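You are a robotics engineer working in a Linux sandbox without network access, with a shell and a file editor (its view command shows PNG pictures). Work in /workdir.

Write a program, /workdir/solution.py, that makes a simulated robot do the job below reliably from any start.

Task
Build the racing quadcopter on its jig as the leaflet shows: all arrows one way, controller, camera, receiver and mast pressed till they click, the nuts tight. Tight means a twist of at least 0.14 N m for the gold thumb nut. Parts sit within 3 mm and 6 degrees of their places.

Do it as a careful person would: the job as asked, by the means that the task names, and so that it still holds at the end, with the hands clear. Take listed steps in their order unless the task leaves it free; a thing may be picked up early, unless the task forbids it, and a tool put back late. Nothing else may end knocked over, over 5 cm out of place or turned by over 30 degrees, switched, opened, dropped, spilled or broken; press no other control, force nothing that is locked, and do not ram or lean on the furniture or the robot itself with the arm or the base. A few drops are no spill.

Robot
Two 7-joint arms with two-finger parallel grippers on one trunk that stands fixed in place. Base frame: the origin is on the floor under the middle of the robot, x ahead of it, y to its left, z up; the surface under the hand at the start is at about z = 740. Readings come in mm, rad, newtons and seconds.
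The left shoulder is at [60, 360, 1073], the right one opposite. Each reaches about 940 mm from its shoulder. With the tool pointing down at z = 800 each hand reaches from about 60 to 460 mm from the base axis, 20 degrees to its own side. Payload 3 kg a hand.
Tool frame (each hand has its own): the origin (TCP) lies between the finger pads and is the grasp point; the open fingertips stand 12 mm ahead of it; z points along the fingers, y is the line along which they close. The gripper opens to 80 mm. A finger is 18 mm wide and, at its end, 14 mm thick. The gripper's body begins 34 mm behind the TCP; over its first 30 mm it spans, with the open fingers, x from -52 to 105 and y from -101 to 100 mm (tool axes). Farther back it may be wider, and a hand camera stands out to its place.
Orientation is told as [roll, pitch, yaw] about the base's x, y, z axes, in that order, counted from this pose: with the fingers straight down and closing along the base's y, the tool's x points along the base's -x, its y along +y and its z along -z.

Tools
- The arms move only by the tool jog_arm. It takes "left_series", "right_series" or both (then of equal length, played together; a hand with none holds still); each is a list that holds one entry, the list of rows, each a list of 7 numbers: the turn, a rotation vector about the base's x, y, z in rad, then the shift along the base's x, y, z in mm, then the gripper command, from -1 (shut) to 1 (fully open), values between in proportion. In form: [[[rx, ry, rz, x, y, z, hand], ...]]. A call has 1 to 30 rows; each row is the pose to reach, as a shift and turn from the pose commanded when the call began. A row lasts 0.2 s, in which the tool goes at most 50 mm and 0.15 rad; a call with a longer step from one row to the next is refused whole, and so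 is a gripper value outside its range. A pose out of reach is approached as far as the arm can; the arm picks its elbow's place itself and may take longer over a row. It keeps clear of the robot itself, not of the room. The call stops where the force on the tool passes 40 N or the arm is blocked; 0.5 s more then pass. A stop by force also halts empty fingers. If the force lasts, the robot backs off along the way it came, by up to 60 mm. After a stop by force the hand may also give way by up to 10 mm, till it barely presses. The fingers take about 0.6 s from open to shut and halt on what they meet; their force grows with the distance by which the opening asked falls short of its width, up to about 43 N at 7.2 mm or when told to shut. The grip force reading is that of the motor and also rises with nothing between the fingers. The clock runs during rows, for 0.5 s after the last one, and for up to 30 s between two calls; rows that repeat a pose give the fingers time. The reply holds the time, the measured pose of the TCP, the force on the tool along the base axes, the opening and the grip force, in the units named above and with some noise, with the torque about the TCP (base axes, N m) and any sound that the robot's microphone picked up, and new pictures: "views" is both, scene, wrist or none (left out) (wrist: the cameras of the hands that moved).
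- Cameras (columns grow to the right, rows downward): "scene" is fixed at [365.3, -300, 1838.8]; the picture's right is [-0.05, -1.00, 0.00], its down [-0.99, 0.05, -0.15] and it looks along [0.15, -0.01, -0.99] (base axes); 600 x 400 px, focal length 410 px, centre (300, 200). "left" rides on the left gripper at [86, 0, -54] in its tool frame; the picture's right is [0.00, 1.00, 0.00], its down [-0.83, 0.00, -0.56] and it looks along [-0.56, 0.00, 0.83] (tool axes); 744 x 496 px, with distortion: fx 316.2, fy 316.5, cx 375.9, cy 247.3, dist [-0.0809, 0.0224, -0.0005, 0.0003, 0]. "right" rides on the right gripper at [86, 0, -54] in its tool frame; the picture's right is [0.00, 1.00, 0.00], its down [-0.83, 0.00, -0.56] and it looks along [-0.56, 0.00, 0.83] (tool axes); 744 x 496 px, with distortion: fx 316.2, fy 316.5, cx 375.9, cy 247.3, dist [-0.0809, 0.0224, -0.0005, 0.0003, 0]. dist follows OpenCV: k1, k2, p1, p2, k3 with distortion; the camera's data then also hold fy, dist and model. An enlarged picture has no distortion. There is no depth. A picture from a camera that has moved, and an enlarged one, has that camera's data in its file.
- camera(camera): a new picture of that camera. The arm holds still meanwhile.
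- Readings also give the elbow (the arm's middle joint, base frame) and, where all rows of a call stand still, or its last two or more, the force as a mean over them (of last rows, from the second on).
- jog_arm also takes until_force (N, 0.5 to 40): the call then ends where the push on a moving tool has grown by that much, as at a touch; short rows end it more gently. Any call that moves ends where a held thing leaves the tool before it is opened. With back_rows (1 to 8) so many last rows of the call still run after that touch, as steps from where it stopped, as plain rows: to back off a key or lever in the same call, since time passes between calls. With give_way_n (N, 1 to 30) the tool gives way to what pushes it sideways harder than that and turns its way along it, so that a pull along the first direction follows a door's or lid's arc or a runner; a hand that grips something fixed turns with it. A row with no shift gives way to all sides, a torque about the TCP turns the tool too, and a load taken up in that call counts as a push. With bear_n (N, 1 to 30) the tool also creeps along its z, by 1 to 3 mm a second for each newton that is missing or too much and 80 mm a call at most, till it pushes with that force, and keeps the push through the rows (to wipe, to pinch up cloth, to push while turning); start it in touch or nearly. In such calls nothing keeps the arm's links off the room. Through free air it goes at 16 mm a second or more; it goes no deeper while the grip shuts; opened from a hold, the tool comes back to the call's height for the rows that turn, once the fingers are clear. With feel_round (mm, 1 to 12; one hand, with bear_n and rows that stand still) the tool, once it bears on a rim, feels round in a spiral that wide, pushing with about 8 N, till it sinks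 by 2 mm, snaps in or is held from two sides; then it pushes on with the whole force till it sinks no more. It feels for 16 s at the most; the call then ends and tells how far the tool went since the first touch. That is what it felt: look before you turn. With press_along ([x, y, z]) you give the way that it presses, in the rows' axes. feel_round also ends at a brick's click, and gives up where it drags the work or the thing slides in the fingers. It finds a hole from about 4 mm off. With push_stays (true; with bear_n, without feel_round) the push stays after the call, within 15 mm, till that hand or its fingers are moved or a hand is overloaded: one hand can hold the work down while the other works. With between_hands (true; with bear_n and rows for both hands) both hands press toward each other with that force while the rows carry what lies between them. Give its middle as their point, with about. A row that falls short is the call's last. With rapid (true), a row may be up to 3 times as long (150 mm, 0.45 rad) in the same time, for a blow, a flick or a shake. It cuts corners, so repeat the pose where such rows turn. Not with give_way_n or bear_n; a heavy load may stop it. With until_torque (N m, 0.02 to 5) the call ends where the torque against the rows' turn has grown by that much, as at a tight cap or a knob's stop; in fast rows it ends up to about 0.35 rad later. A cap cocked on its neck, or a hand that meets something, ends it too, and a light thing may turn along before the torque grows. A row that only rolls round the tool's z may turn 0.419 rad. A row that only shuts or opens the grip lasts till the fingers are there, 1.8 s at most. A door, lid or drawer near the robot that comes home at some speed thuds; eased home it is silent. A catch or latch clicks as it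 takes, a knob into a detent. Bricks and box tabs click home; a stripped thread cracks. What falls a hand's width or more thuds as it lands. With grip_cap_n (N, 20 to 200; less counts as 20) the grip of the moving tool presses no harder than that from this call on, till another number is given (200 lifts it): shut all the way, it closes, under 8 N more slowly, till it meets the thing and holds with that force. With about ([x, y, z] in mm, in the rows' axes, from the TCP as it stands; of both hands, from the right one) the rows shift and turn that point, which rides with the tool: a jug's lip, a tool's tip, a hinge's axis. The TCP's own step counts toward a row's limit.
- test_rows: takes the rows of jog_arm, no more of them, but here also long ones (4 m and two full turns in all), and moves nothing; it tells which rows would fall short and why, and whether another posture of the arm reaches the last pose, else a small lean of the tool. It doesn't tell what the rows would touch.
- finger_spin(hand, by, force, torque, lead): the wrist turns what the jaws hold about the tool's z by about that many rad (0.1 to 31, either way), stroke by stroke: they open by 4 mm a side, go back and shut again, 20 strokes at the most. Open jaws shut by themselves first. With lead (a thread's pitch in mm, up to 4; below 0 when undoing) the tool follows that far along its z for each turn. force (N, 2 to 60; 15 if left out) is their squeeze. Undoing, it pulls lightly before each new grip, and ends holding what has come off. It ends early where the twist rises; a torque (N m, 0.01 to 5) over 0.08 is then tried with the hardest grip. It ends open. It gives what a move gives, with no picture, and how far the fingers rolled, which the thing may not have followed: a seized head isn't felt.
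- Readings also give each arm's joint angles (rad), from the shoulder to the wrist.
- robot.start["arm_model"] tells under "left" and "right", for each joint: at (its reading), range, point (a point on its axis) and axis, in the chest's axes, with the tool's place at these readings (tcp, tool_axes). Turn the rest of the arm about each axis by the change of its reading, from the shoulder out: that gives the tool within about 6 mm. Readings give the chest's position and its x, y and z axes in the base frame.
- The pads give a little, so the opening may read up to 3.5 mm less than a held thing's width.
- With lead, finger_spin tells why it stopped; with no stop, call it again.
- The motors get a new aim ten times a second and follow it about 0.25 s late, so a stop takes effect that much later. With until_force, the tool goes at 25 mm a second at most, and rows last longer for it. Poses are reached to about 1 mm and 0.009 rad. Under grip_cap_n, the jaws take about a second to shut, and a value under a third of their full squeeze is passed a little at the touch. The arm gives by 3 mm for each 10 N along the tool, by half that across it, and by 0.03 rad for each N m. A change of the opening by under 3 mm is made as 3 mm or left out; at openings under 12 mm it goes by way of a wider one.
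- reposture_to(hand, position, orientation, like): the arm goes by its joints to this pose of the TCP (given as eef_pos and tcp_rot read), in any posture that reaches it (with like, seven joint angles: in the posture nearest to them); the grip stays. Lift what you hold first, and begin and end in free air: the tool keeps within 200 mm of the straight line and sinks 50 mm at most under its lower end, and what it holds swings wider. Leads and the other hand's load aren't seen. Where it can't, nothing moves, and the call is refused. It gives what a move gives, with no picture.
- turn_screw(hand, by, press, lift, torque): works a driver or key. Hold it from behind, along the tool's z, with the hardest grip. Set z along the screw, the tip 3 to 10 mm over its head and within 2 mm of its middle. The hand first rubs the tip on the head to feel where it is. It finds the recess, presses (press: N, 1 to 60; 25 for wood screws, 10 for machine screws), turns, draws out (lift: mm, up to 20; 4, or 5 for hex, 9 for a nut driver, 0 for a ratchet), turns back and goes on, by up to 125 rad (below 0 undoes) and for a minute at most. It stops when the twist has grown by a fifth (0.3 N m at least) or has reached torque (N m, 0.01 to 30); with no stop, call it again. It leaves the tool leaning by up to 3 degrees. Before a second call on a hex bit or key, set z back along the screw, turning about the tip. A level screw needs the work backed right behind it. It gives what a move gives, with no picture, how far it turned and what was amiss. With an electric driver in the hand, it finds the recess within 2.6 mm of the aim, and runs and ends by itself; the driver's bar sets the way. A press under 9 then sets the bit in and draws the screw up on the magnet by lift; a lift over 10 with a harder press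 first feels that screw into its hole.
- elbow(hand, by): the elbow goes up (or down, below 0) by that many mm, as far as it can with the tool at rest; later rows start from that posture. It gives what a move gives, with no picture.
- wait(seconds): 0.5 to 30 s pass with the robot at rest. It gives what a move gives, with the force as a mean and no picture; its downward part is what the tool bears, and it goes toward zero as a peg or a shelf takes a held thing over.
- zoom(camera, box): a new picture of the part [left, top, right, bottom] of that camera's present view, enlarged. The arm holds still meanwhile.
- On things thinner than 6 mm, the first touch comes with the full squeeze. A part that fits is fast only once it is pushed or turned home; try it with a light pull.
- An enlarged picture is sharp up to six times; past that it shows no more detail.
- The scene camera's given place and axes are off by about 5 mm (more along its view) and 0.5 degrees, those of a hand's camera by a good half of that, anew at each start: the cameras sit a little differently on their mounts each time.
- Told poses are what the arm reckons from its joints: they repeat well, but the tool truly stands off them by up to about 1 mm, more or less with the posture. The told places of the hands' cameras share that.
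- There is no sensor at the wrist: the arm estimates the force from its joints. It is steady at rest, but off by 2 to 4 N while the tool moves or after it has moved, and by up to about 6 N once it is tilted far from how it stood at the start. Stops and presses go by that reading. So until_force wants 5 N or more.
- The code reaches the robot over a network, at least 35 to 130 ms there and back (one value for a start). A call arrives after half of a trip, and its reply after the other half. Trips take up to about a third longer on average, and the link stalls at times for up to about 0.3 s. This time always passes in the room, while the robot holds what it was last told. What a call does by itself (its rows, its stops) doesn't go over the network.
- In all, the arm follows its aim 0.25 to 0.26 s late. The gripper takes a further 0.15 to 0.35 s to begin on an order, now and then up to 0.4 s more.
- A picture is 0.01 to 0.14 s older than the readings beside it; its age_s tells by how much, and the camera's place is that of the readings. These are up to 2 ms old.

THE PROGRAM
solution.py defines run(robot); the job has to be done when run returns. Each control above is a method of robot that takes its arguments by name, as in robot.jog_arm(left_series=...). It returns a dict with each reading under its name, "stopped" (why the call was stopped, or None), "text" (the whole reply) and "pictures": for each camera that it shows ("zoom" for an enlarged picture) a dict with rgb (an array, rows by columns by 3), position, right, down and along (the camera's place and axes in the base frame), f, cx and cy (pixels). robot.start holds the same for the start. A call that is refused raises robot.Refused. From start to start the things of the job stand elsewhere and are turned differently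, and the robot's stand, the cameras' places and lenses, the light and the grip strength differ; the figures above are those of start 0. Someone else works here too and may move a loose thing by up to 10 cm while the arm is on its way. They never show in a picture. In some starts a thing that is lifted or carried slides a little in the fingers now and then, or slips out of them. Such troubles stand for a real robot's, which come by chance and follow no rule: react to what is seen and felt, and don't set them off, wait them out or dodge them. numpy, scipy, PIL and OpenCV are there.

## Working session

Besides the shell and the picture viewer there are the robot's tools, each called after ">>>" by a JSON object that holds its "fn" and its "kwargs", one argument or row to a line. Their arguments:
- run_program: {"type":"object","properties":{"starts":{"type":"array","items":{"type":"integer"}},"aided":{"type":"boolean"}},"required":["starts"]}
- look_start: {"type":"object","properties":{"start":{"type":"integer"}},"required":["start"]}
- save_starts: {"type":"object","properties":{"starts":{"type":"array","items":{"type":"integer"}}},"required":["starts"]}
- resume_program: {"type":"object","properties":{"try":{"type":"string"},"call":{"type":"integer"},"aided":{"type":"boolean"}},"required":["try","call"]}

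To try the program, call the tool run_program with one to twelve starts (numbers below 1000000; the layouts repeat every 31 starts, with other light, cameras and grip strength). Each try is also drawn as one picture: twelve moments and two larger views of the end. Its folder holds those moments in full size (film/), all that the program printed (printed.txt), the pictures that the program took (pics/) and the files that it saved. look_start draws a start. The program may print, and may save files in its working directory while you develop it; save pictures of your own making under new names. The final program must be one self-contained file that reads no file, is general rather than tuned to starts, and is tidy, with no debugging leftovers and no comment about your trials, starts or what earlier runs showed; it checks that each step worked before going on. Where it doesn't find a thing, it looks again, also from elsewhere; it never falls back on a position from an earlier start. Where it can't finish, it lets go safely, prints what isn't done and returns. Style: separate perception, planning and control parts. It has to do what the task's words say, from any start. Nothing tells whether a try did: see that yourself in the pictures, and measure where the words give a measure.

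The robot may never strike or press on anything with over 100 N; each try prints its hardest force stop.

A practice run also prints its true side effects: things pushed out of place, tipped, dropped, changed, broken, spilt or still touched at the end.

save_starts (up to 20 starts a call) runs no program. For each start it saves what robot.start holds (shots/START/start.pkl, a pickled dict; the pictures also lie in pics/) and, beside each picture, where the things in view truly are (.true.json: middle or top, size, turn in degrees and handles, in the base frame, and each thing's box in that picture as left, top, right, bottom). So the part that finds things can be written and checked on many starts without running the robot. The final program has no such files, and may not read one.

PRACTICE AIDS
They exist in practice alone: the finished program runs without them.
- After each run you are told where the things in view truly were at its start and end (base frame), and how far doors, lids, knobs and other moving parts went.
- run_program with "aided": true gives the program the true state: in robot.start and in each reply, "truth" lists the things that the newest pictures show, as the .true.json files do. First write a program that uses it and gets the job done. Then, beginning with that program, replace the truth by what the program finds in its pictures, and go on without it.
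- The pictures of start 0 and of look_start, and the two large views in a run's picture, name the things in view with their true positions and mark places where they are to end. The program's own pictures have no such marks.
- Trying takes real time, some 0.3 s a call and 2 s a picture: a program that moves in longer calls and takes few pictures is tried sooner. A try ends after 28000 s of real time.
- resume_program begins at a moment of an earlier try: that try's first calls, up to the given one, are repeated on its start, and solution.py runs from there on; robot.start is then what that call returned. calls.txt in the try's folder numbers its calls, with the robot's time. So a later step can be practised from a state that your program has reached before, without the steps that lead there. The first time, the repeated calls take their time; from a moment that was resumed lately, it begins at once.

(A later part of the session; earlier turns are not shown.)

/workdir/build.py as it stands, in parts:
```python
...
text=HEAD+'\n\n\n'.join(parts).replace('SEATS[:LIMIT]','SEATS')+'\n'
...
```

>>> {"fn": "run_program", "kwargs": {
  "starts": [296,297,298,299,300,301,302,303,304,305,306,307],
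  "aided": false
}}

```text
start 296: the program ran to its end; ended at 1650 s after 807 calls; force stops 0; side effects: none; picture: runs/053_start296/film.png
truly, at the start (base frame, mm): bottom plate middle [527.0, -118.0, 771.0], turned -128.0 degrees; orange motor arm middle [648.0, -340.0, 757.0], turned -93.0 degrees; orange motor arm middle [473.0, -383.0, 757.0], turned -168.0 degrees; white motor arm middle [693.0, -484.0, 757.0], turned -5.0 degrees; white motor arm middle [747.0, -375.0, 757.0], turned 144.0 degrees; grey deck plate middle [442.0, 115.0, 751.0], turned -105.0 degrees; blue power board middle [865.0, -451.0, 744.0], turned -89.0 degrees; purple standoff middle [609.0, 186.0, 755.0], turned 17.0 degrees; purple standoff middle [354.0, 110.0, 755.0], turned 96.0 degrees; purple standoff middle [342.0, 186.0, 755.0], turned 133.0 degrees; purple standoff middle [622.0, 284.0, 755.0], turned -66.0 degrees; top plate middle [715.0, 71.0, 759.0], turned 6.0 degrees; red flight controller middle [545.0, -460.0, 745.0], turned -53.0 degrees; yellow nose camera middle [341.0, -202.0, 749.0], turned -129.0 degrees; green tail receiver middle [520.0, -521.0, 748.0], turned -177.0 degrees; white compass mast middle [874.0, 224.0, 762.0], turned 69.0 degrees
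truly, at the end (base frame, mm): bottom plate middle [650.0, -122.0, 784.0], turned -90.0 degrees; orange motor arm middle [704.0, -192.0, 778.0], turned -45.0 degrees; orange motor arm middle [596.0, -192.0, 778.0], turned -135.0 degrees; white motor arm middle [596.0, -47.0, 778.0], turned 135.0 degrees; white motor arm middle [704.0, -48.0, 778.0], turned 45.0 degrees; grey deck plate middle [650.0, -122.0, 777.0], turned -90.0 degrees; blue power board middle [650.0, -116.0, 774.0], turned -90.0 degrees; purple standoff middle [672.0, -160.0, 784.0], turned -176.0 degrees; purple standoff middle [628.0, -160.0, 784.0], turned 123.0 degrees; purple standoff middle [628.0, -80.0, 784.0], turned 45.0 degrees; purple standoff middle [673.0, -80.0, 784.0], turned -49.0 degrees; top plate middle [650.0, -122.0, 805.0], turned -90.0 degrees; red flight controller middle [650.0, -120.0, 784.0], turned -90.0 degrees; green tail receiver middle [650.0, -53.0, 777.0], turned -90.0 degrees; white compass mast middle [650.0, -120.0, 824.0], turned 66.0 degrees; gold thumb nut middle [672.0, -160.0, 808.0], turned 161.0 degrees

start 297: the program ran to its end; ended at 1633 s after 822 calls; force stops 0; side effects: none; picture: runs/053_start297/film.png
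truly, at the start (base frame, mm): bottom plate middle [798.0, 144.0, 769.0], turned 117.0 degrees; orange motor arm middle [469.0, -285.0, 757.0], turned 111.0 degrees; orange motor arm middle [340.0, -446.0, 757.0], turned 37.0 degrees; white motor arm middle [454.0, -146.0, 757.0], turned -144.0 degrees; white motor arm middle [651.0, -415.0, 757.0], turned 89.0 degrees; grey deck plate middle [511.0, 21.0, 762.0], turned -88.0 degrees; blue power board middle [758.0, -354.0, 744.0], turned 46.0 degrees; purple standoff middle [609.0, 253.0, 755.0], turned -82.0 degrees; purple standoff middle [450.0, 97.0, 755.0], turned -105.0 degrees; purple standoff middle [659.0, -85.0, 761.0], turned -48.0 degrees; purple standoff middle [403.0, 144.0, 755.0], turned 41.0 degrees; top plate middle [650.0, 68.0, 761.0], turned -90.0 degrees; red flight controller middle [876.0, -461.0, 745.0], turned -139.0 degrees; yellow nose camera middle [583.0, -518.0, 749.0], turned 166.0 degrees; green tail receiver middle [729.0, -483.0, 748.0], turned 10.0 degrees; white compass mast middle [692.0, 232.0, 762.0], turned 96.0 degrees
truly, at the end (base frame, mm): bottom plate middle [650.0, -172.0, 784.0], turned -90.0 degrees; orange motor arm middle [705.0, -241.0, 778.0], turned -44.0 degrees; orange motor arm middle [597.0, -243.0, 778.0], turned -134.0 degrees; white motor arm middle [704.0, -97.0, 778.0], turned 46.0 degrees; white motor arm middle [596.0, -97.0, 778.0], turned 135.0 degrees; grey deck plate middle [650.0, -172.0, 777.0], turned -90.0 degrees; blue power board middle [650.0, -165.0, 774.0], turned -90.0 degrees; purple standoff middle [628.0, -130.0, 784.0], turned -78.0 degrees; purple standoff middle [628.0, -210.0, 784.0], turned -56.0 degrees; purple standoff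 middle [672.0, -209.0, 784.0], turned -62.0 degrees; top plate middle [651.0, -172.0, 805.0], turned -90.0 degrees; red flight controller middle [650.0, -169.0, 784.0], turned -90.0 degrees; yellow nose camera middle [650.0, -235.0, 781.0], turned -90.0 degrees; green tail receiver middle [650.0, -102.0, 777.0], turned -89.0 degrees; white compass mast middle [651.0, -170.0, 824.0], turned 99.0 degrees; gold thumb nut middle [628.0, -130.0, 808.0], turned -56.0 degrees

start 298: the program ran to its end; ended at 1789 s after 943 calls; force stops 0; side effects: none; picture: runs/053_start298/film.png
truly, at the start (base frame, mm): bottom plate middle [765.0, 60.0, 781.0], turned 101.0 degrees; orange motor arm middle [645.0, -394.0, 757.0], turned -86.0 degrees; orange motor arm middle [468.0, -281.0, 757.0], turned 79.0 degrees; white motor arm middle [558.0, -401.0, 757.0], turned -92.0 degrees; white motor arm middle [718.0, -389.0, 757.0], turned -101.0 degrees; grey deck plate middle [505.0, -109.0, 755.0], turned 143.0 degrees; blue power board middle [660.0, -526.0, 744.0], turned 94.0 degrees; purple standoff middle [700.0, 240.0, 755.0], turned 137.0 degrees; purple standoff middle [445.0, 174.0, 755.0], turned -2.0 degrees; purple standoff middle [687.0, -22.0, 755.0], turned -85.0 degrees; purple standoff middle [798.0, -72.0, 755.0], turned 34.0 degrees; top plate middle [588.0, 61.0, 761.0], turned -65.0 degrees; red flight controller middle [827.0, -530.0, 745.0], turned 52.0 degrees; yellow nose camera middle [852.0, -437.0, 749.0], turned 97.0 degrees; green tail receiver middle [576.0, -514.0, 748.0], turned 7.0 degrees; white compass mast middle [916.0, 181.0, 762.0], turned -112.0 degrees
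truly, at the end (base frame, mm): bottom plate middle [650.0, -173.0, 784.0], turned -90.0 degrees; orange motor arm middle [704.0, -242.0, 778.0], turned -45.0 degrees; orange motor arm middle [597.0, -242.0, 778.0], turned -134.0 degrees; white motor arm middle [596.0, -97.0, 778.0], turned 134.0 degrees; white motor arm middle [704.0, -98.0, 778.0], turned 45.0 degrees; grey deck plate middle [650.0, -173.0, 777.0], turned -90.0 degrees; blue power board middle [651.0, -166.0, 774.0], turned -90.0 degrees; purple standoff middle [672.0, -130.0, 784.0], turned 172.0 degrees; purple standoff middle [628.0, -130.0, 784.0], turned -72.0 degrees; purple standoff middle [672.0, -210.0, 784.0], turned -34.0 degrees; purple standoff middle [628.0, -210.0, 784.0], turned 67.0 degrees; top plate middle [650.0, -172.0, 805.0], turned -90.0 degrees; red flight controller middle [651.0, -170.0, 784.0], turned -90.0 degrees; yellow nose camera middle [650.0, -236.0, 781.0], turned -90.0 degrees; green tail receiver middle [651.0, -103.0, 777.0], turned -90.0 degrees; white compass mast middle [650.0, -170.0, 824.0], turned -146.0 degrees

start 299: the program ran to its end; ended at 1737 s after 838 calls; force stops 0; side effects: none; picture: runs/053_start299/film.png
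truly, at the start (base frame, mm): bottom plate middle [860.0, -11.0, 766.0], turned 93.0 degrees; orange motor arm middle [454.0, -269.0, 757.0], turned 98.0 degrees; orange motor arm middle [358.0, -442.0, 757.0], turned 119.0 degrees; white motor arm middle [520.0, -542.0, 757.0], turned -78.0 degrees; white motor arm middle [764.0, -545.0, 757.0], turned 82.0 degrees; grey deck plate middle [514.0, -18.0, 763.0], turned 92.0 degrees; blue power board middle [816.0, -665.0, 744.0], turned 86.0 degrees; purple standoff middle [700.0, 36.0, 755.0], turned 55.0 degrees; purple standoff middle [347.0, -22.0, 755.0], turned 136.0 degrees; purple standoff middle [685.0, -243.0, 761.0], turned -87.0 degrees; purple standoff middle [789.0, 101.0, 755.0], turned 107.0 degrees; top plate middle [680.0, -114.0, 761.0], turned -47.0 degrees; red flight controller middle [582.0, -671.0, 745.0], turned 80.0 degrees; yellow nose camera middle [701.0, -571.0, 749.0], turned 149.0 degrees; green tail receiver middle [446.0, -404.0, 748.0], turned -46.0 degrees; white compass mast middle [750.0, 23.0, 762.0], turned -99.0 degrees
truly, at the end (base frame, mm): bottom plate middle [650.0, -323.0, 784.0], turned -90.0 degrees; orange motor arm middle [704.0, -392.0, 778.0], turned -45.0 degrees; orange motor arm middle [597.0, -393.0, 778.0], turned -133.0 degrees; white motor arm middle [705.0, -249.0, 778.0], turned 44.0 degrees; white motor arm middle [597.0, -248.0, 778.0], turned 135.0 degrees; grey deck plate middle [651.0, -323.0, 777.0], turned -90.0 degrees; blue power board middle [650.0, -316.0, 774.0], turned -90.0 degrees; purple standoff middle [629.0, -360.0, 784.0], turned 23.0 degrees; purple standoff middle [629.0, -280.0, 784.0], turned 60.0 degrees; purple standoff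 middle [673.0, -360.0, 784.0], turned -94.0 degrees; purple standoff middle [672.0, -280.0, 784.0], turned 117.0 degrees; top plate middle [651.0, -323.0, 805.0], turned -90.0 degrees; red flight controller middle [650.0, -320.0, 784.0], turned -90.0 degrees; yellow nose camera middle [651.0, -386.0, 781.0], turned -90.0 degrees; green tail receiver middle [651.0, -253.0, 777.0], turned -91.0 degrees; white compass mast middle [651.0, -320.0, 824.0], turned -98.0 degrees

start 300: the program ran to its end; ended at 1788 s after 920 calls; force stops 0; side effects: none; picture: runs/053_start300/film.png
truly, at the start (base frame, mm): bottom plate middle [693.0, 16.0, 781.0], turned -89.0 degrees; orange motor arm middle [743.0, -479.0, 757.0], turned -10.0 degrees; orange motor arm middle [500.0, -216.0, 757.0], turned 114.0 degrees; white motor arm middle [731.0, -397.0, 757.0], turned -21.0 degrees; white motor arm middle [464.0, -382.0, 757.0], turned -30.0 degrees; grey deck plate middle [383.0, -36.0, 751.0], turned 19.0 degrees; blue power board middle [914.0, -546.0, 744.0], turned -62.0 degrees; purple standoff middle [784.0, -17.0, 755.0], turned 115.0 degrees; purple standoff middle [696.0, 128.0, 755.0], turned -66.0 degrees; purple standoff middle [641.0, -122.0, 761.0], turned 20.0 degrees; purple standoff middle [386.0, 46.0, 755.0], turned 102.0 degrees; top plate middle [716.0, -210.0, 752.0], turned 96.0 degrees; red flight controller middle [659.0, -568.0, 745.0], turned -74.0 degrees; yellow nose camera middle [564.0, -486.0, 749.0], turned 71.0 degrees; green tail receiver middle [487.0, -583.0, 748.0], turned -106.0 degrees; white compass mast middle [798.0, 148.0, 762.0], turned 150.0 degrees
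truly, at the end (base frame, mm): bottom plate middle [650.0, -222.0, 784.0], turned -90.0 degrees; orange motor arm middle [597.0, -293.0, 778.0], turned -134.0 degrees; orange motor arm middle [704.0, -292.0, 778.0], turned -45.0 degrees; white motor arm middle [597.0, -147.0, 778.0], turned 134.0 degrees; white motor arm middle [704.0, -149.0, 778.0], turned 45.0 degrees; grey deck plate middle [650.0, -223.0, 777.0], turned -90.0 degrees; blue power board middle [650.0, -216.0, 774.0], turned -90.0 degrees; purple standoff middle [672.0, -261.0, 784.0], turned 154.0 degrees; purple standoff middle [673.0, -180.0, 784.0], turned -15.0 degrees; purple standoff middle [628.0, -260.0, 784.0], turned 37.0 degrees; purple standoff middle [629.0, -180.0, 784.0], turned 22.0 degrees; top plate middle [650.0, -223.0, 805.0], turned -90.0 degrees; red flight controller middle [650.0, -220.0, 784.0], turned -90.0 degrees; yellow nose camera middle [650.0, -286.0, 781.0], turned -90.0 degrees; green tail receiver middle [650.0, -153.0, 777.0], turned -90.0 degrees; white compass mast middle [650.0, -220.0, 824.0], turned 148.0 degrees

start 301: the program ran to its end; ended at 1718 s after 915 calls; force stops 0; side effects: none; picture: runs/053_start301/film.png
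truly, at the start (base frame, mm): bottom plate middle [768.0, -43.0, 781.0], turned -94.0 degrees; orange motor arm middle [691.0, -517.0, 757.0], turned -83.0 degrees; orange motor arm middle [489.0, -187.0, 757.0], turned 59.0 degrees; white motor arm middle [635.0, -500.0, 757.0], turned -90.0 degrees; white motor arm middle [770.0, -501.0, 757.0], turned -103.0 degrees; grey deck plate middle [550.0, -25.0, 762.0], turned 34.0 degrees; blue power board middle [897.0, -565.0, 744.0], turned -120.0 degrees; purple standoff middle [656.0, -337.0, 761.0], turned -50.0 degrees; purple standoff middle [819.0, 63.0, 755.0], turned 5.0 degrees; purple standoff middle [688.0, 117.0, 761.0], turned 129.0 degrees; purple standoff middle [774.0, 71.0, 755.0], turned 52.0 degrees; top plate middle [673.0, -36.0, 761.0], turned -94.0 degrees; red flight controller middle [427.0, -623.0, 745.0], turned 110.0 degrees; yellow nose camera middle [483.0, -418.0, 749.0], turned -87.0 degrees; green tail receiver middle [877.0, -642.0, 748.0], turned -149.0 degrees; white compass mast middle [876.0, -9.0, 762.0], turned 5.0 degrees
truly, at the end (base frame, mm): bottom plate middle [700.0, -272.0, 784.0], turned -90.0 degrees; orange motor arm middle [754.0, -341.0, 778.0], turned -45.0 degrees; orange motor arm middle [647.0, -342.0, 778.0], turned -135.0 degrees; white motor arm middle [646.0, -198.0, 778.0], turned 135.0 degrees; white motor arm middle [754.0, -198.0, 778.0], turned 45.0 degrees; grey deck plate middle [700.0, -272.0, 777.0], turned -90.0 degrees; blue power board middle [700.0, -265.0, 774.0], turned -89.0 degrees; purple standoff middle [678.0, -230.0, 784.0], turned 55.0 degrees; purple standoff middle [679.0, -310.0, 784.0], turned -34.0 degrees; purple standoff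 middle [722.0, -230.0, 784.0], turned 56.0 degrees; top plate middle [700.0, -272.0, 805.0], turned -90.0 degrees; red flight controller middle [700.0, -270.0, 784.0], turned -89.0 degrees; yellow nose camera middle [701.0, -335.0, 781.0], turned -90.0 degrees; green tail receiver middle [700.0, -202.0, 777.0], turned -89.0 degrees; white compass mast middle [700.0, -270.0, 824.0], turned 3.0 degrees; gold thumb nut middle [722.0, -230.0, 808.0], turned 80.0 degrees

start 302: the program ran to its end; ended at 1969 s after 1034 calls; force stops 0; side effects: none; picture: runs/053_start302/film.png
truly, at the start (base frame, mm): bottom plate middle [740.0, -10.0, 781.0], turned -101.0 degrees; orange motor arm middle [637.0, -468.0, 757.0], turned -92.0 degrees; orange motor arm middle [472.0, -205.0, 757.0], turned 73.0 degrees; white motor arm middle [576.0, -439.0, 757.0], turned 93.0 degrees; white motor arm middle [747.0, -434.0, 757.0], turned 75.0 degrees; grey deck plate middle [432.0, 7.0, 751.0], turned -2.0 degrees; blue power board middle [713.0, -571.0, 744.0], turned -169.0 degrees; purple standoff middle [472.0, 92.0, 755.0], turned -118.0 degrees; purple standoff middle [888.0, 74.0, 755.0], turned 168.0 degrees; purple standoff middle [760.0, 192.0, 755.0], turned -102.0 degrees; purple standoff middle [750.0, 146.0, 755.0], turned 13.0 degrees; top plate middle [646.0, 7.0, 761.0], turned -101.0 degrees; red flight controller middle [490.0, -325.0, 745.0], turned 128.0 degrees; yellow nose camera middle [918.0, -471.0, 749.0], turned 30.0 degrees; green tail receiver middle [324.0, -475.0, 748.0], turned -96.0 degrees; white compass mast middle [834.0, 156.0, 762.0], turned 98.0 degrees
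truly, at the end (base frame, mm): bottom plate middle [650.0, -223.0, 784.0], turned -90.0 degrees; orange motor arm middle [705.0, -291.0, 778.0], turned -44.0 degrees; orange motor arm middle [597.0, -292.0, 778.0], turned -135.0 degrees; white motor arm middle [597.0, -148.0, 778.0], turned 134.0 degrees; white motor arm middle [704.0, -148.0, 778.0], turned 45.0 degrees; grey deck plate middle [651.0, -222.0, 777.0], turned -90.0 degrees; blue power board middle [651.0, -215.0, 774.0], turned -90.0 degrees; purple standoff middle [629.0, -260.0, 784.0], turned -86.0 degrees; purple standoff middle [673.0, -260.0, 784.0], turned -169.0 degrees; purple standoff middle [628.0, -180.0, 784.0], turned -150.0 degrees; purple standoff middle [672.0, -180.0, 784.0], turned 54.0 degrees; top plate middle [650.0, -222.0, 805.0], turned -90.0 degrees; red flight controller middle [651.0, -220.0, 784.0], turned -90.0 degrees; yellow nose camera middle [651.0, -285.0, 781.0], turned -90.0 degrees; green tail receiver middle [650.0, -153.0, 777.0], turned -89.0 degrees; white compass mast middle [650.0, -220.0, 824.0], turned 101.0 degrees

start 303: the program ran to its end; ended at 1599 s after 817 calls; force stops 0; side effects: none; picture: runs/053_start303/film.png
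truly, at the start (base frame, mm): bottom plate middle [864.0, 155.0, 769.0], turned 180.0 degrees; orange motor arm middle [840.0, -187.0, 757.0], turned 97.0 degrees; orange motor arm middle [565.0, -529.0, 757.0], turned 161.0 degrees; white motor arm middle [415.0, -263.0, 757.0], turned 5.0 degrees; white motor arm middle [724.0, -421.0, 757.0], turned -81.0 degrees; grey deck plate middle [605.0, 68.0, 766.0], turned -90.0 degrees; blue power board middle [828.0, -404.0, 744.0], turned -19.0 degrees; purple standoff middle [510.0, 133.0, 755.0], turned -66.0 degrees; purple standoff middle [503.0, -116.0, 755.0], turned 13.0 degrees; purple standoff middle [685.0, 244.0, 755.0], turned 174.0 degrees; purple standoff middle [799.0, -18.0, 755.0], turned 122.0 degrees; top plate middle [707.0, 46.0, 761.0], turned -67.0 degrees; red flight controller middle [464.0, -391.0, 745.0], turned 82.0 degrees; yellow nose camera middle [929.0, -491.0, 749.0], turned 24.0 degrees; green tail receiver middle [788.0, -469.0, 748.0], turned 37.0 degrees; white compass mast middle [872.0, 78.0, 762.0], turned 70.0 degrees
truly, at the end (base frame, mm): bottom plate middle [700.0, -172.0, 784.0], turned -90.0 degrees; orange motor arm middle [647.0, -242.0, 778.0], turned -134.0 degrees; orange motor arm middle [755.0, -241.0, 778.0], turned -45.0 degrees; white motor arm middle [646.0, -98.0, 778.0], turned 135.0 degrees; white motor arm middle [754.0, -98.0, 778.0], turned 45.0 degrees; grey deck plate middle [700.0, -172.0, 777.0], turned -90.0 degrees; blue power board middle [701.0, -165.0, 774.0], turned -89.0 degrees; purple standoff middle [678.0, -130.0, 784.0], turned 138.0 degrees; purple standoff middle [678.0, -209.0, 784.0], turned 148.0 degrees; top plate middle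 [700.0, -172.0, 805.0], turned -90.0 degrees; red flight controller middle [701.0, -170.0, 784.0], turned -90.0 degrees; yellow nose camera middle [701.0, -235.0, 781.0], turned -90.0 degrees; green tail receiver middle [700.0, -102.0, 777.0], turned -89.0 degrees; white compass mast middle [700.0, -169.0, 824.0], turned 65.0 degrees; gold thumb nut middle [722.0, -210.0, 808.0], turned -176.0 degrees; gold thumb nut middle [678.0, -210.0, 808.0], turned -80.0 degrees

start 304: the program ran to its end; ended at 1631 s after 858 calls; force stops 0; side effects: none; picture: runs/053_start304/film.png
truly, at the start (base frame, mm): bottom plate middle [846.0, 239.0, 766.0], turned 82.0 degrees; orange motor arm middle [450.0, -192.0, 757.0], turned 148.0 degrees; orange motor arm middle [443.0, -330.0, 757.0], turned 14.0 degrees; white motor arm middle [734.0, -398.0, 757.0], turned -178.0 degrees; white motor arm middle [904.0, -450.0, 757.0], turned -142.0 degrees; grey deck plate middle [755.0, 95.0, 766.0], turned -89.0 degrees; blue power board middle [639.0, -319.0, 744.0], turned -139.0 degrees; purple standoff middle [482.0, 269.0, 755.0], turned 180.0 degrees; purple standoff middle [448.0, 161.0, 755.0], turned -108.0 degrees; purple standoff middle [622.0, -142.0, 761.0], turned -88.0 degrees; purple standoff middle [684.0, -162.0, 761.0], turned 58.0 degrees; top plate middle [563.0, 178.0, 761.0], turned -113.0 degrees; red flight controller middle [619.0, -403.0, 745.0], turned 111.0 degrees; yellow nose camera middle [549.0, -318.0, 749.0], turned -137.0 degrees; green tail receiver middle [560.0, -505.0, 748.0], turned -37.0 degrees; white compass mast middle [753.0, 252.0, 762.0], turned 91.0 degrees
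truly, at the end (base frame, mm): bottom plate middle [650.0, -122.0, 784.0], turned -90.0 degrees; orange motor arm middle [704.0, -191.0, 778.0], turned -45.0 degrees; orange motor arm middle [598.0, -192.0, 778.0], turned -133.0 degrees; white motor arm middle [704.0, -48.0, 778.0], turned 45.0 degrees; white motor arm middle [596.0, -48.0, 778.0], turned 136.0 degrees; grey deck plate middle [650.0, -122.0, 777.0], turned -89.0 degrees; blue power board middle [651.0, -115.0, 774.0], turned -89.0 degrees; purple standoff middle [628.0, -80.0, 784.0], turned 113.0 degrees; purple standoff middle [629.0, -160.0, 784.0], turned 101.0 degrees; top plate middle [651.0, -122.0, 805.0], turned -90.0 degrees; red flight controller middle [651.0, -120.0, 784.0], turned -89.0 degrees; green tail receiver middle [649.0, -52.0, 777.0], turned -89.0 degrees; white compass mast middle [650.0, -120.0, 824.0], turned 83.0 degrees; gold thumb nut middle [628.0, -80.0, 808.0], turned -107.0 degrees; gold thumb nut middle [672.0, -79.0, 808.0], turned 107.0 degrees; gold thumb nut middle [672.0, -159.0, 808.0], turned 75.0 degrees

start 305: the program ran to its end; ended at 1627 s after 804 calls; force stops 0; side effects: none; picture: runs/053_start305/film.png
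truly, at the start (base frame, mm): bottom plate middle [848.0, 252.0, 766.0], turned -98.0 degrees; orange motor arm middle [626.0, -339.0, 757.0], turned -101.0 degrees; orange motor arm middle [404.0, -291.0, 757.0], turned -24.0 degrees; white motor arm middle [450.0, -152.0, 757.0], turned 152.0 degrees; white motor arm middle [783.0, -194.0, 757.0], turned 95.0 degrees; grey deck plate middle [514.0, 16.0, 759.0], turned -139.0 degrees; blue power board middle [823.0, -427.0, 744.0], turned -156.0 degrees; purple standoff middle [375.0, 198.0, 755.0], turned -28.0 degrees; purple standoff middle [759.0, 245.0, 755.0], turned -56.0 degrees; purple standoff middle [518.0, 223.0, 761.0], turned -161.0 degrees; purple standoff middle [764.0, 16.0, 755.0], turned -119.0 degrees; top plate middle [659.0, 113.0, 761.0], turned -92.0 degrees; red flight controller middle [476.0, -401.0, 745.0], turned 123.0 degrees; yellow nose camera middle [671.0, -501.0, 749.0], turned 46.0 degrees; green tail receiver middle [723.0, -303.0, 748.0], turned 29.0 degrees; white compass mast middle [685.0, 281.0, 762.0], turned 34.0 degrees
truly, at the end (base frame, mm): bottom plate middle [650.0, -122.0, 784.0], turned -90.0 degrees; orange motor arm middle [704.0, -191.0, 778.0], turned -45.0 degrees; orange motor arm middle [597.0, -192.0, 778.0], turned -135.0 degrees; white motor arm middle [704.0, -47.0, 778.0], turned 45.0 degrees; white motor arm middle [596.0, -47.0, 778.0], turned 135.0 degrees; grey deck plate middle [650.0, -122.0, 777.0], turned -90.0 degrees; blue power board middle [650.0, -115.0, 774.0], turned -90.0 degrees; purple standoff middle [629.0, -79.0, 784.0], turned -93.0 degrees; purple standoff middle [672.0, -79.0, 784.0], turned -26.0 degrees; purple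 standoff middle [628.0, -159.0, 784.0], turned -168.0 degrees; purple standoff middle [672.0, -159.0, 784.0], turned -89.0 degrees; top plate middle [650.0, -122.0, 805.0], turned -90.0 degrees; red flight controller middle [650.0, -119.0, 784.0], turned -90.0 degrees; yellow nose camera middle [650.0, -185.0, 781.0], turned -91.0 degrees; green tail receiver middle [650.0, -52.0, 777.0], turned -90.0 degrees; white compass mast middle [650.0, -120.0, 824.0], turned 25.0 degrees

start 306: the program ran to its end; ended at 1862 s after 1009 calls; force stops 4, the hardest at 40 N; side effects: none; picture: runs/053_start306/film.png
truly, at the start (base frame, mm): bottom plate middle [624.0, 41.0, 779.0], turned -171.0 degrees; orange motor arm middle [426.0, -328.0, 757.0], turned -41.0 degrees; orange motor arm middle [449.0, -440.0, 757.0], turned 13.0 degrees; white motor arm middle [604.0, -442.0, 757.0], turned -174.0 degrees; white motor arm middle [737.0, -432.0, 757.0], turned -110.0 degrees; grey deck plate middle [488.0, -147.0, 755.0], turned 26.0 degrees; blue power board middle [868.0, -535.0, 744.0], turned 33.0 degrees; purple standoff middle [788.0, 202.0, 755.0], turned 3.0 degrees; purple standoff middle [499.0, -43.0, 755.0], turned 145.0 degrees; purple standoff middle [642.0, 234.0, 755.0], turned -163.0 degrees; purple standoff middle [839.0, 193.0, 755.0], turned 112.0 degrees; top plate middle [471.0, 80.0, 746.0], turned 93.0 degrees; red flight controller middle [579.0, -346.0, 745.0], turned 169.0 degrees; yellow nose camera middle [466.0, -543.0, 749.0], turned -122.0 degrees; green tail receiver middle [587.0, -502.0, 748.0], turned 123.0 degrees; white compass mast middle [856.0, 81.0, 762.0], turned -79.0 degrees
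truly, at the end (base frame, mm): bottom plate middle [650.0, -172.0, 784.0], turned -90.0 degrees; orange motor arm middle [705.0, -241.0, 778.0], turned -44.0 degrees; orange motor arm middle [597.0, -242.0, 778.0], turned -133.0 degrees; white motor arm middle [704.0, -97.0, 778.0], turned 45.0 degrees; white motor arm middle [596.0, -97.0, 778.0], turned 135.0 degrees; grey deck plate middle [650.0, -172.0, 777.0], turned -90.0 degrees; blue power board middle [651.0, -166.0, 774.0], turned -90.0 degrees; purple standoff middle [629.0, -210.0, 784.0], turned -70.0 degrees; purple standoff middle [628.0, -130.0, 784.0], turned -104.0 degrees; top plate middle [650.0, -172.0, 805.0], turned -90.0 degrees; red flight controller middle [651.0, -170.0, 784.0], turned -90.0 degrees; yellow nose camera middle [651.0, -235.0, 781.0], turned -90.0 degrees; green tail receiver middle [650.0, -102.0, 777.0], turned -90.0 degrees; white compass mast middle [650.0, -170.0, 824.0], turned -84.0 degrees; gold thumb nut middle [672.0, -209.0, 808.0], turned 50.0 degrees; gold thumb nut middle [628.0, -210.0, 808.0], turned 20.0 degrees

start 307: the program ran to its end; ended at 1740 s after 885 calls; force stops 3, the hardest at 40 N; side effects: none; picture: runs/053_start307/film.png
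truly, at the start (base frame, mm): bottom plate middle [745.0, 117.0, 781.0], turned -90.0 degrees; orange motor arm middle [645.0, -350.0, 757.0], turned -90.0 degrees; orange motor arm middle [474.0, -167.0, 757.0], turned -32.0 degrees; white motor arm middle [589.0, -374.0, 757.0], turned -94.0 degrees; white motor arm middle [733.0, -346.0, 757.0], turned -90.0 degrees; grey deck plate middle [504.0, 238.0, 761.0], turned -144.0 degrees; blue power board middle [845.0, -474.0, 744.0], turned 167.0 degrees; purple standoff middle [469.0, -98.0, 755.0], turned 5.0 degrees; purple standoff middle [404.0, 57.0, 755.0], turned -35.0 degrees; purple standoff middle [716.0, -103.0, 761.0], turned -101.0 degrees; purple standoff middle [778.0, -83.0, 755.0], turned -100.0 degrees; top plate middle [650.0, 118.0, 761.0], turned -90.0 degrees; red flight controller middle [396.0, -275.0, 745.0], turned -24.0 degrees; yellow nose camera middle [392.0, -476.0, 749.0], turned -161.0 degrees; green tail receiver middle [486.0, -398.0, 748.0], turned -145.0 degrees; white compass mast middle [847.0, 220.0, 762.0], turned -177.0 degrees
truly, at the end (base frame, mm): bottom plate middle [650.0, -123.0, 784.0], turned -90.0 degrees; orange motor arm middle [704.0, -192.0, 778.0], turned -44.0 degrees; orange motor arm middle [596.0, -192.0, 778.0], turned -135.0 degrees; white motor arm middle [597.0, -47.0, 778.0], turned 134.0 degrees; white motor arm middle [704.0, -48.0, 778.0], turned 45.0 degrees; grey deck plate middle [650.0, -123.0, 777.0], turned -90.0 degrees; blue power board middle [650.0, -116.0, 774.0], turned -90.0 degrees; purple standoff middle [628.0, -160.0, 784.0], turned -140.0 degrees; purple standoff middle [629.0, -80.0, 784.0], turned -21.0 degrees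; purple standoff middle [672.0, -80.0, 784.0], turned -85.0 degrees; purple standoff middle [672.0, -160.0, 784.0], turned -40.0 degrees; top plate middle [650.0, -123.0, 805.0], turned -90.0 degrees; red flight controller middle [650.0, -120.0, 784.0], turned -90.0 degrees; green tail receiver middle [650.0, -53.0, 777.0], turned -90.0 degrees; white compass mast middle [650.0, -120.0, 824.0], turned 176.0 degrees; gold thumb nut middle [672.0, -160.0, 808.0], turned -159.0 degrees
```

```bash
cd /workdir && for s in $(seq 296 307); do echo "$s: $(cat runs/053_start$s/printed.txt | head -3)"; done; cat tmp/ends.py; ls runs/053_start306 runs/053_start306/film; python3 tmp/ends.py 053
```

```text
296: 
297: 
298: 
299: 
300: 
301: 
302: 
303: 
304: 
305: 
306: 
307: 
import sys,glob
from PIL import Image, ImageDraw
fs=[sorted(glob.glob(d+'/film/*.png'))[-1] for d in sorted(glob.glob(f'/workdir/runs/{sys.argv[1]}_start*'))]
ims=[Image.open(f).convert('RGB') for f in fs]; print(ims[0].size)
w,h=ims[0].size; W,H=480,int(480*h/w)
o=Image.new('RGB',(W*4,H*((len(ims)+3)//4)))
for i,(f,im) in enumerate(zip(fs,ims)):
    im=im.resize((W,H),Image.LANCZOS); ImageDraw.Draw(im).text((4,4),f.split('/')[3]+' '+f.split('/')[-1],fill='yellow'); o.paste(im,(W*(i%4),H*(i//4)))
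o.save('/workdir/tmp/o.png')
runs/053_start306:
calls.txt
film
film.png
pics
printed.txt
solution.py

runs/053_start306/film:
00_0s.png
01_67s.png
02_114s.png
03_161s.png
04_252s.png
05_388s.png
06_594s.png
07_770s.png
08_949s.png
09_1158s.png
10_1536s.png
11_1862s.png
(640, 400)
```

View /workdir/tmp/o.png

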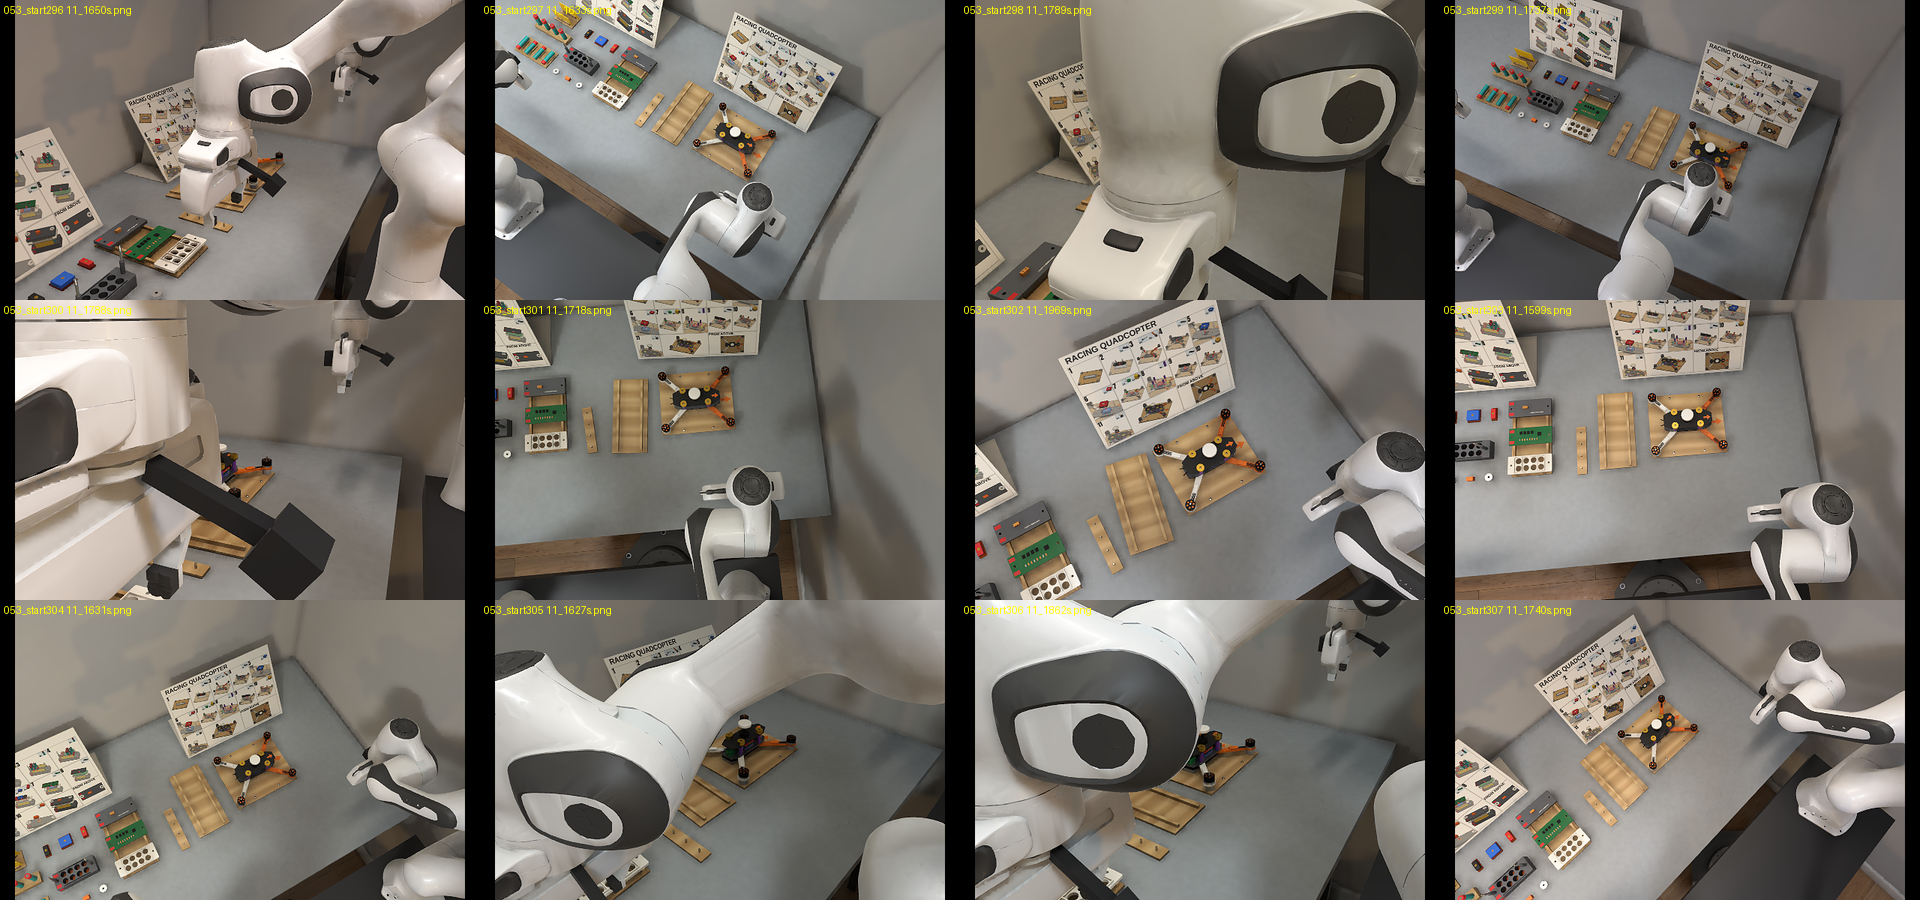

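View /workdir/runs/053_start306/film.png

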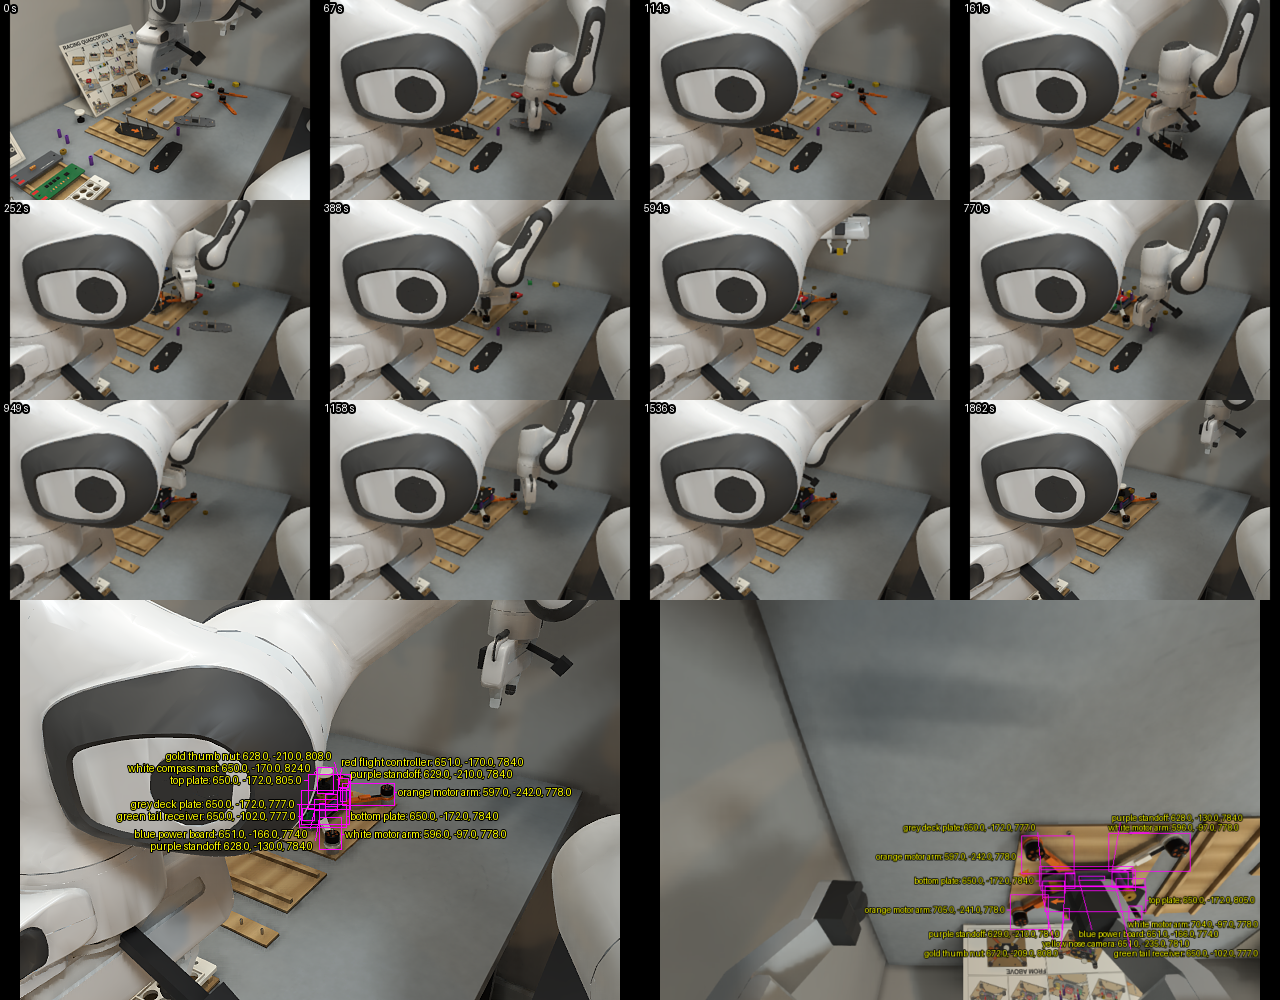

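```bash
cd /workdir && for s in 306 307; do echo "== $s"; grep -n -i "force\|stop" runs/053_start$s/calls.txt | grep -v "until_force\|finger_spin" | cut -c1-220 | head -12; done; sed -n 1,8p runs/053_start306/calls.txt | cut -c1-250; grep -c finger_spin runs/053_start*/calls.txt; grep finger_spin runs/053_start306/calls.txt | cut -c1-300
```

```text
== 306
== 307
1 2.5 s reposture_to
2 4.2 s reposture_to
3 4.9 s jog_arm
4 5.0 s camera
5 7.6 s reposture_to
6 9.7 s reposture_to
7 10.5 s jog_arm
8 10.5 s camera
runs/053_start296/calls.txt:12
runs/053_start297/calls.txt:12
runs/053_start298/calls.txt:12
runs/053_start299/calls.txt:12
runs/053_start300/calls.txt:12
runs/053_start301/calls.txt:12
runs/053_start302/calls.txt:12
runs/053_start303/calls.txt:12
runs/053_start304/calls.txt:12
runs/053_start305/calls.txt:12
runs/053_start306/calls.txt:12
runs/053_start307/calls.txt:12
794 1038.0 s finger_spin
795 1099.4 s finger_spin
796 1150.8 s finger_spin
825 1243.6 s finger_spin
826 1304.8 s finger_spin
827 1340.9 s finger_spin
863 1438.1 s finger_spin
864 1499.4 s finger_spin
865 1535.8 s finger_spin
954 1697.3 s finger_spin
955 1758.7 s finger_spin
956 1794.2 s finger_spin
```

```bash
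cd /workdir && ls runs/053_start306/pics | tail -6; ls runs/053_start306/pics | wc -l; cat tmp/pm.py; cat > tmp/last.py <<'EOF'
import sys,glob
from PIL import Image, ImageDraw
k=int(sys.argv[2])
ds=sorted(glob.glob(f'/workdir/runs/{sys.argv[1]}_start*'))
W,H=480,320
o=Image.new('RGB',(W*4,H*3))
for i,d in enumerate(ds):
    fs=sorted(glob.glob(d+'/pics/*.png')+glob.glob(d+'/pics/*.jpg'),key=lambda f:int(f.split('/')[-1].split('_')[0]))
    im=Image.open(fs[k]).convert('RGB'); im.thumbnail((W,H)); ImageDraw.Draw(im).text((4,4),d[-3:]+' '+fs[k].split('/')[-1],fill='yellow'); o.paste(im,(W*(i%4),H*(i//4)))
o.save('/workdir/tmp/o.png')
EOF
python3 tmp/last.py 053 -1
```

```text
980_zoom.json
980_zoom.png
983_zoom.json
983_zoom.png
994_zoom.json
994_zoom.png
290
import sys,cv2,numpy as np,glob
run=sys.argv[1]; ims=[]
for n in sys.argv[2:]:
    f=glob.glob(f'/workdir/runs/{run}/pics/{int(n):03d}_*.png')[0]
    im=cv2.resize(cv2.imread(f),(620,413)); cv2.putText(im,n,(5,22),0,0.8,(0,255,255),2); ims.append(im)
while len(ims)%3: ims.append(np.zeros_like(ims[0]))
cv2.imwrite('/workdir/tmp/o.png',np.vstack([np.hstack(ims[i:i+3]) for i in range(0,len(ims),3)]))
```

View /workdir/tmp/o.png

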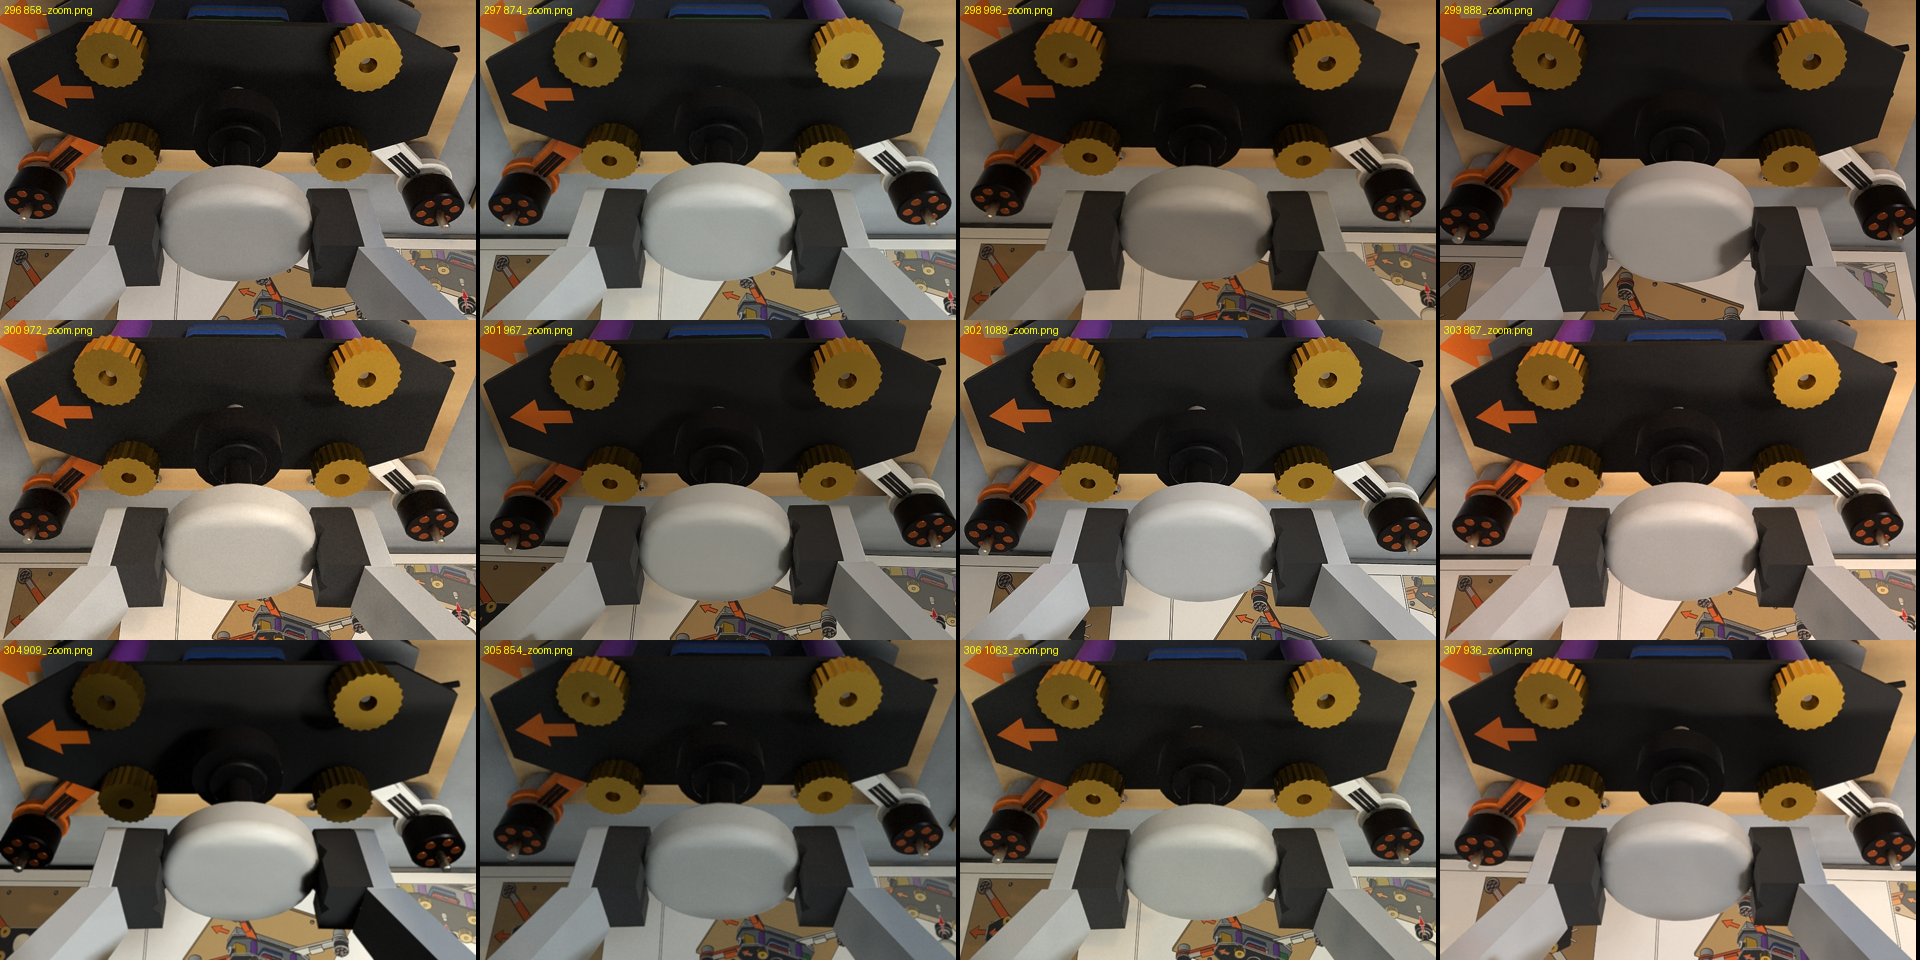

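```bash
cd /workdir && for s in $(seq 296 307); do echo "$s: $(ls runs/053_start$s/pics | grep png | grep -v zoom | sort -n | sed 's/.png//' | tr '\n' ' ')"; done; cat > tmp/pre.py <<'EOF'
import sys,glob,json
import numpy as np
from PIL import Image, ImageDraw
ds=sorted(glob.glob(f'/workdir/runs/053_start*'))
W,H=480,320
o=Image.new('RGB',(W*4,H*3))
for i,d in enumerate(ds):
    fs=sorted(glob.glob(d+'/pics/*zoom.png'),key=lambda f:int(f.split('/')[-1].split('_')[0]))
    best=None
    for f in fs[len(fs)//2:]:
        a=np.array(Image.open(f).convert('RGB').resize((240,160))).astype(float)
        r,g,b=a[...,0],a[...,1],a[...,2]
        red=((r>2*g)&(r>2*b)&(r>50)&(g<1.4*b)).mean(); pur=((b>1.5*g)&(r>1.15*g)&(b>30)).mean(); ye=((r>1.8*b)&(g>1.7*b)&(g>0.75*r)&(r>60)).mean(); gr=((g>1.5*r)&(g>1.2*b)&(g>40)).mean()
        if min(red,pur,ye,gr)>0.001: best=f
    im=Image.open(best).convert('RGB'); im.thumbnail((W,H)); ImageDraw.Draw(im).text((4,4),d[-3:]+' '+best.split('/')[-1],fill='yellow'); o.paste(im,(W*(i%4),H*(i//4)))
o.save('/workdir/tmp/o.png')
EOF
python3 tmp/pre.py
```

```text
296: 000_left 000_right 000_scene 005_right 010_left 013_left 017_left 023_right 027_right 030_right 034_right 039_right 079_right 083_right 086_right 140_right 143_right 147_right 
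297: 000_left 000_right 000_scene 005_right 010_left 013_left 017_left 023_right 027_right 030_right 034_right 291_right 294_right 297_right 
298: 000_left 000_right 000_scene 005_right 010_left 013_left 016_left 023_right 026_right 030_right 033_right 084_right 087_right 090_right 145_left 149_left 152_left 160_right 164_right 167_right 363_right 366_right 369_right 453_right 456_right 459_right 870_right 873_right 876_right 
299: 000_left 000_right 000_scene 005_right 010_left 013_left 017_left 023_right 026_right 030_right 033_right 062_right 065_right 109_right 112_right 115_right 159_right 162_right 165_right 402_right 405_right 408_right 
300: 000_left 000_right 000_scene 005_right 010_left 013_left 017_left 023_right 026_right 030_right 033_right 112_right 154_right 157_right 160_right 289_right 292_right 295_right 
301: 000_left 000_right 000_scene 005_right 010_left 013_left 017_left 023_right 026_right 030_right 033_right 087_right 094_right 097_right 101_right 140_right 143_right 146_right 170_right 173_right 176_right 200_right 203_right 207_right 226_right 229_right 233_right 419_right 422_right 425_right 
302: 000_left 000_right 000_scene 005_right 010_left 013_left 017_left 023_right 026_right 030_right 033_right 099_right 102_right 144_right 148_right 151_right 200_right 203_right 207_right 229_right 232_right 235_right 282_right 286_right 289_right 310_right 313_right 316_right 677_right 680_right 683_right 
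303: 000_left 000_right 000_scene 005_right 010_left 013_left 016_left 022_right 026_right 029_right 033_right 063_right 067_right 070_right 079_left 082_left 086_left 089_left 093_left 120_left 123_left 160_right 163_right 
304: 000_left 000_right 000_scene 005_right 010_left 013_left 017_left 023_right 026_right 030_right 033_right 059_right 062_right 066_right 213_right 216_right 220_right 226_right 229_right 232_right 345_right 348_right 351_right 439_right 442_right 
305: 000_left 000_right 000_scene 005_right 010_left 013_left 017_left 023_right 026_right 030_right 033_right 411_right 415_right 418_right 
306: 000_left 000_right 000_scene 004_right 009_left 013_left 016_left 022_right 026_right 029_right 033_right 248_right 251_right 254_right 709_left 712_left 715_left 942_left 955_left 964_left 
307: 000_left 000_right 000_scene 005_right 010_left 013_left 017_left 023_right 027_right 030_right 034_right 063_right 066_right 070_right 104_right 108_right 111_right 269_right 272_right 275_right 410_right 413_right 416_right 
```

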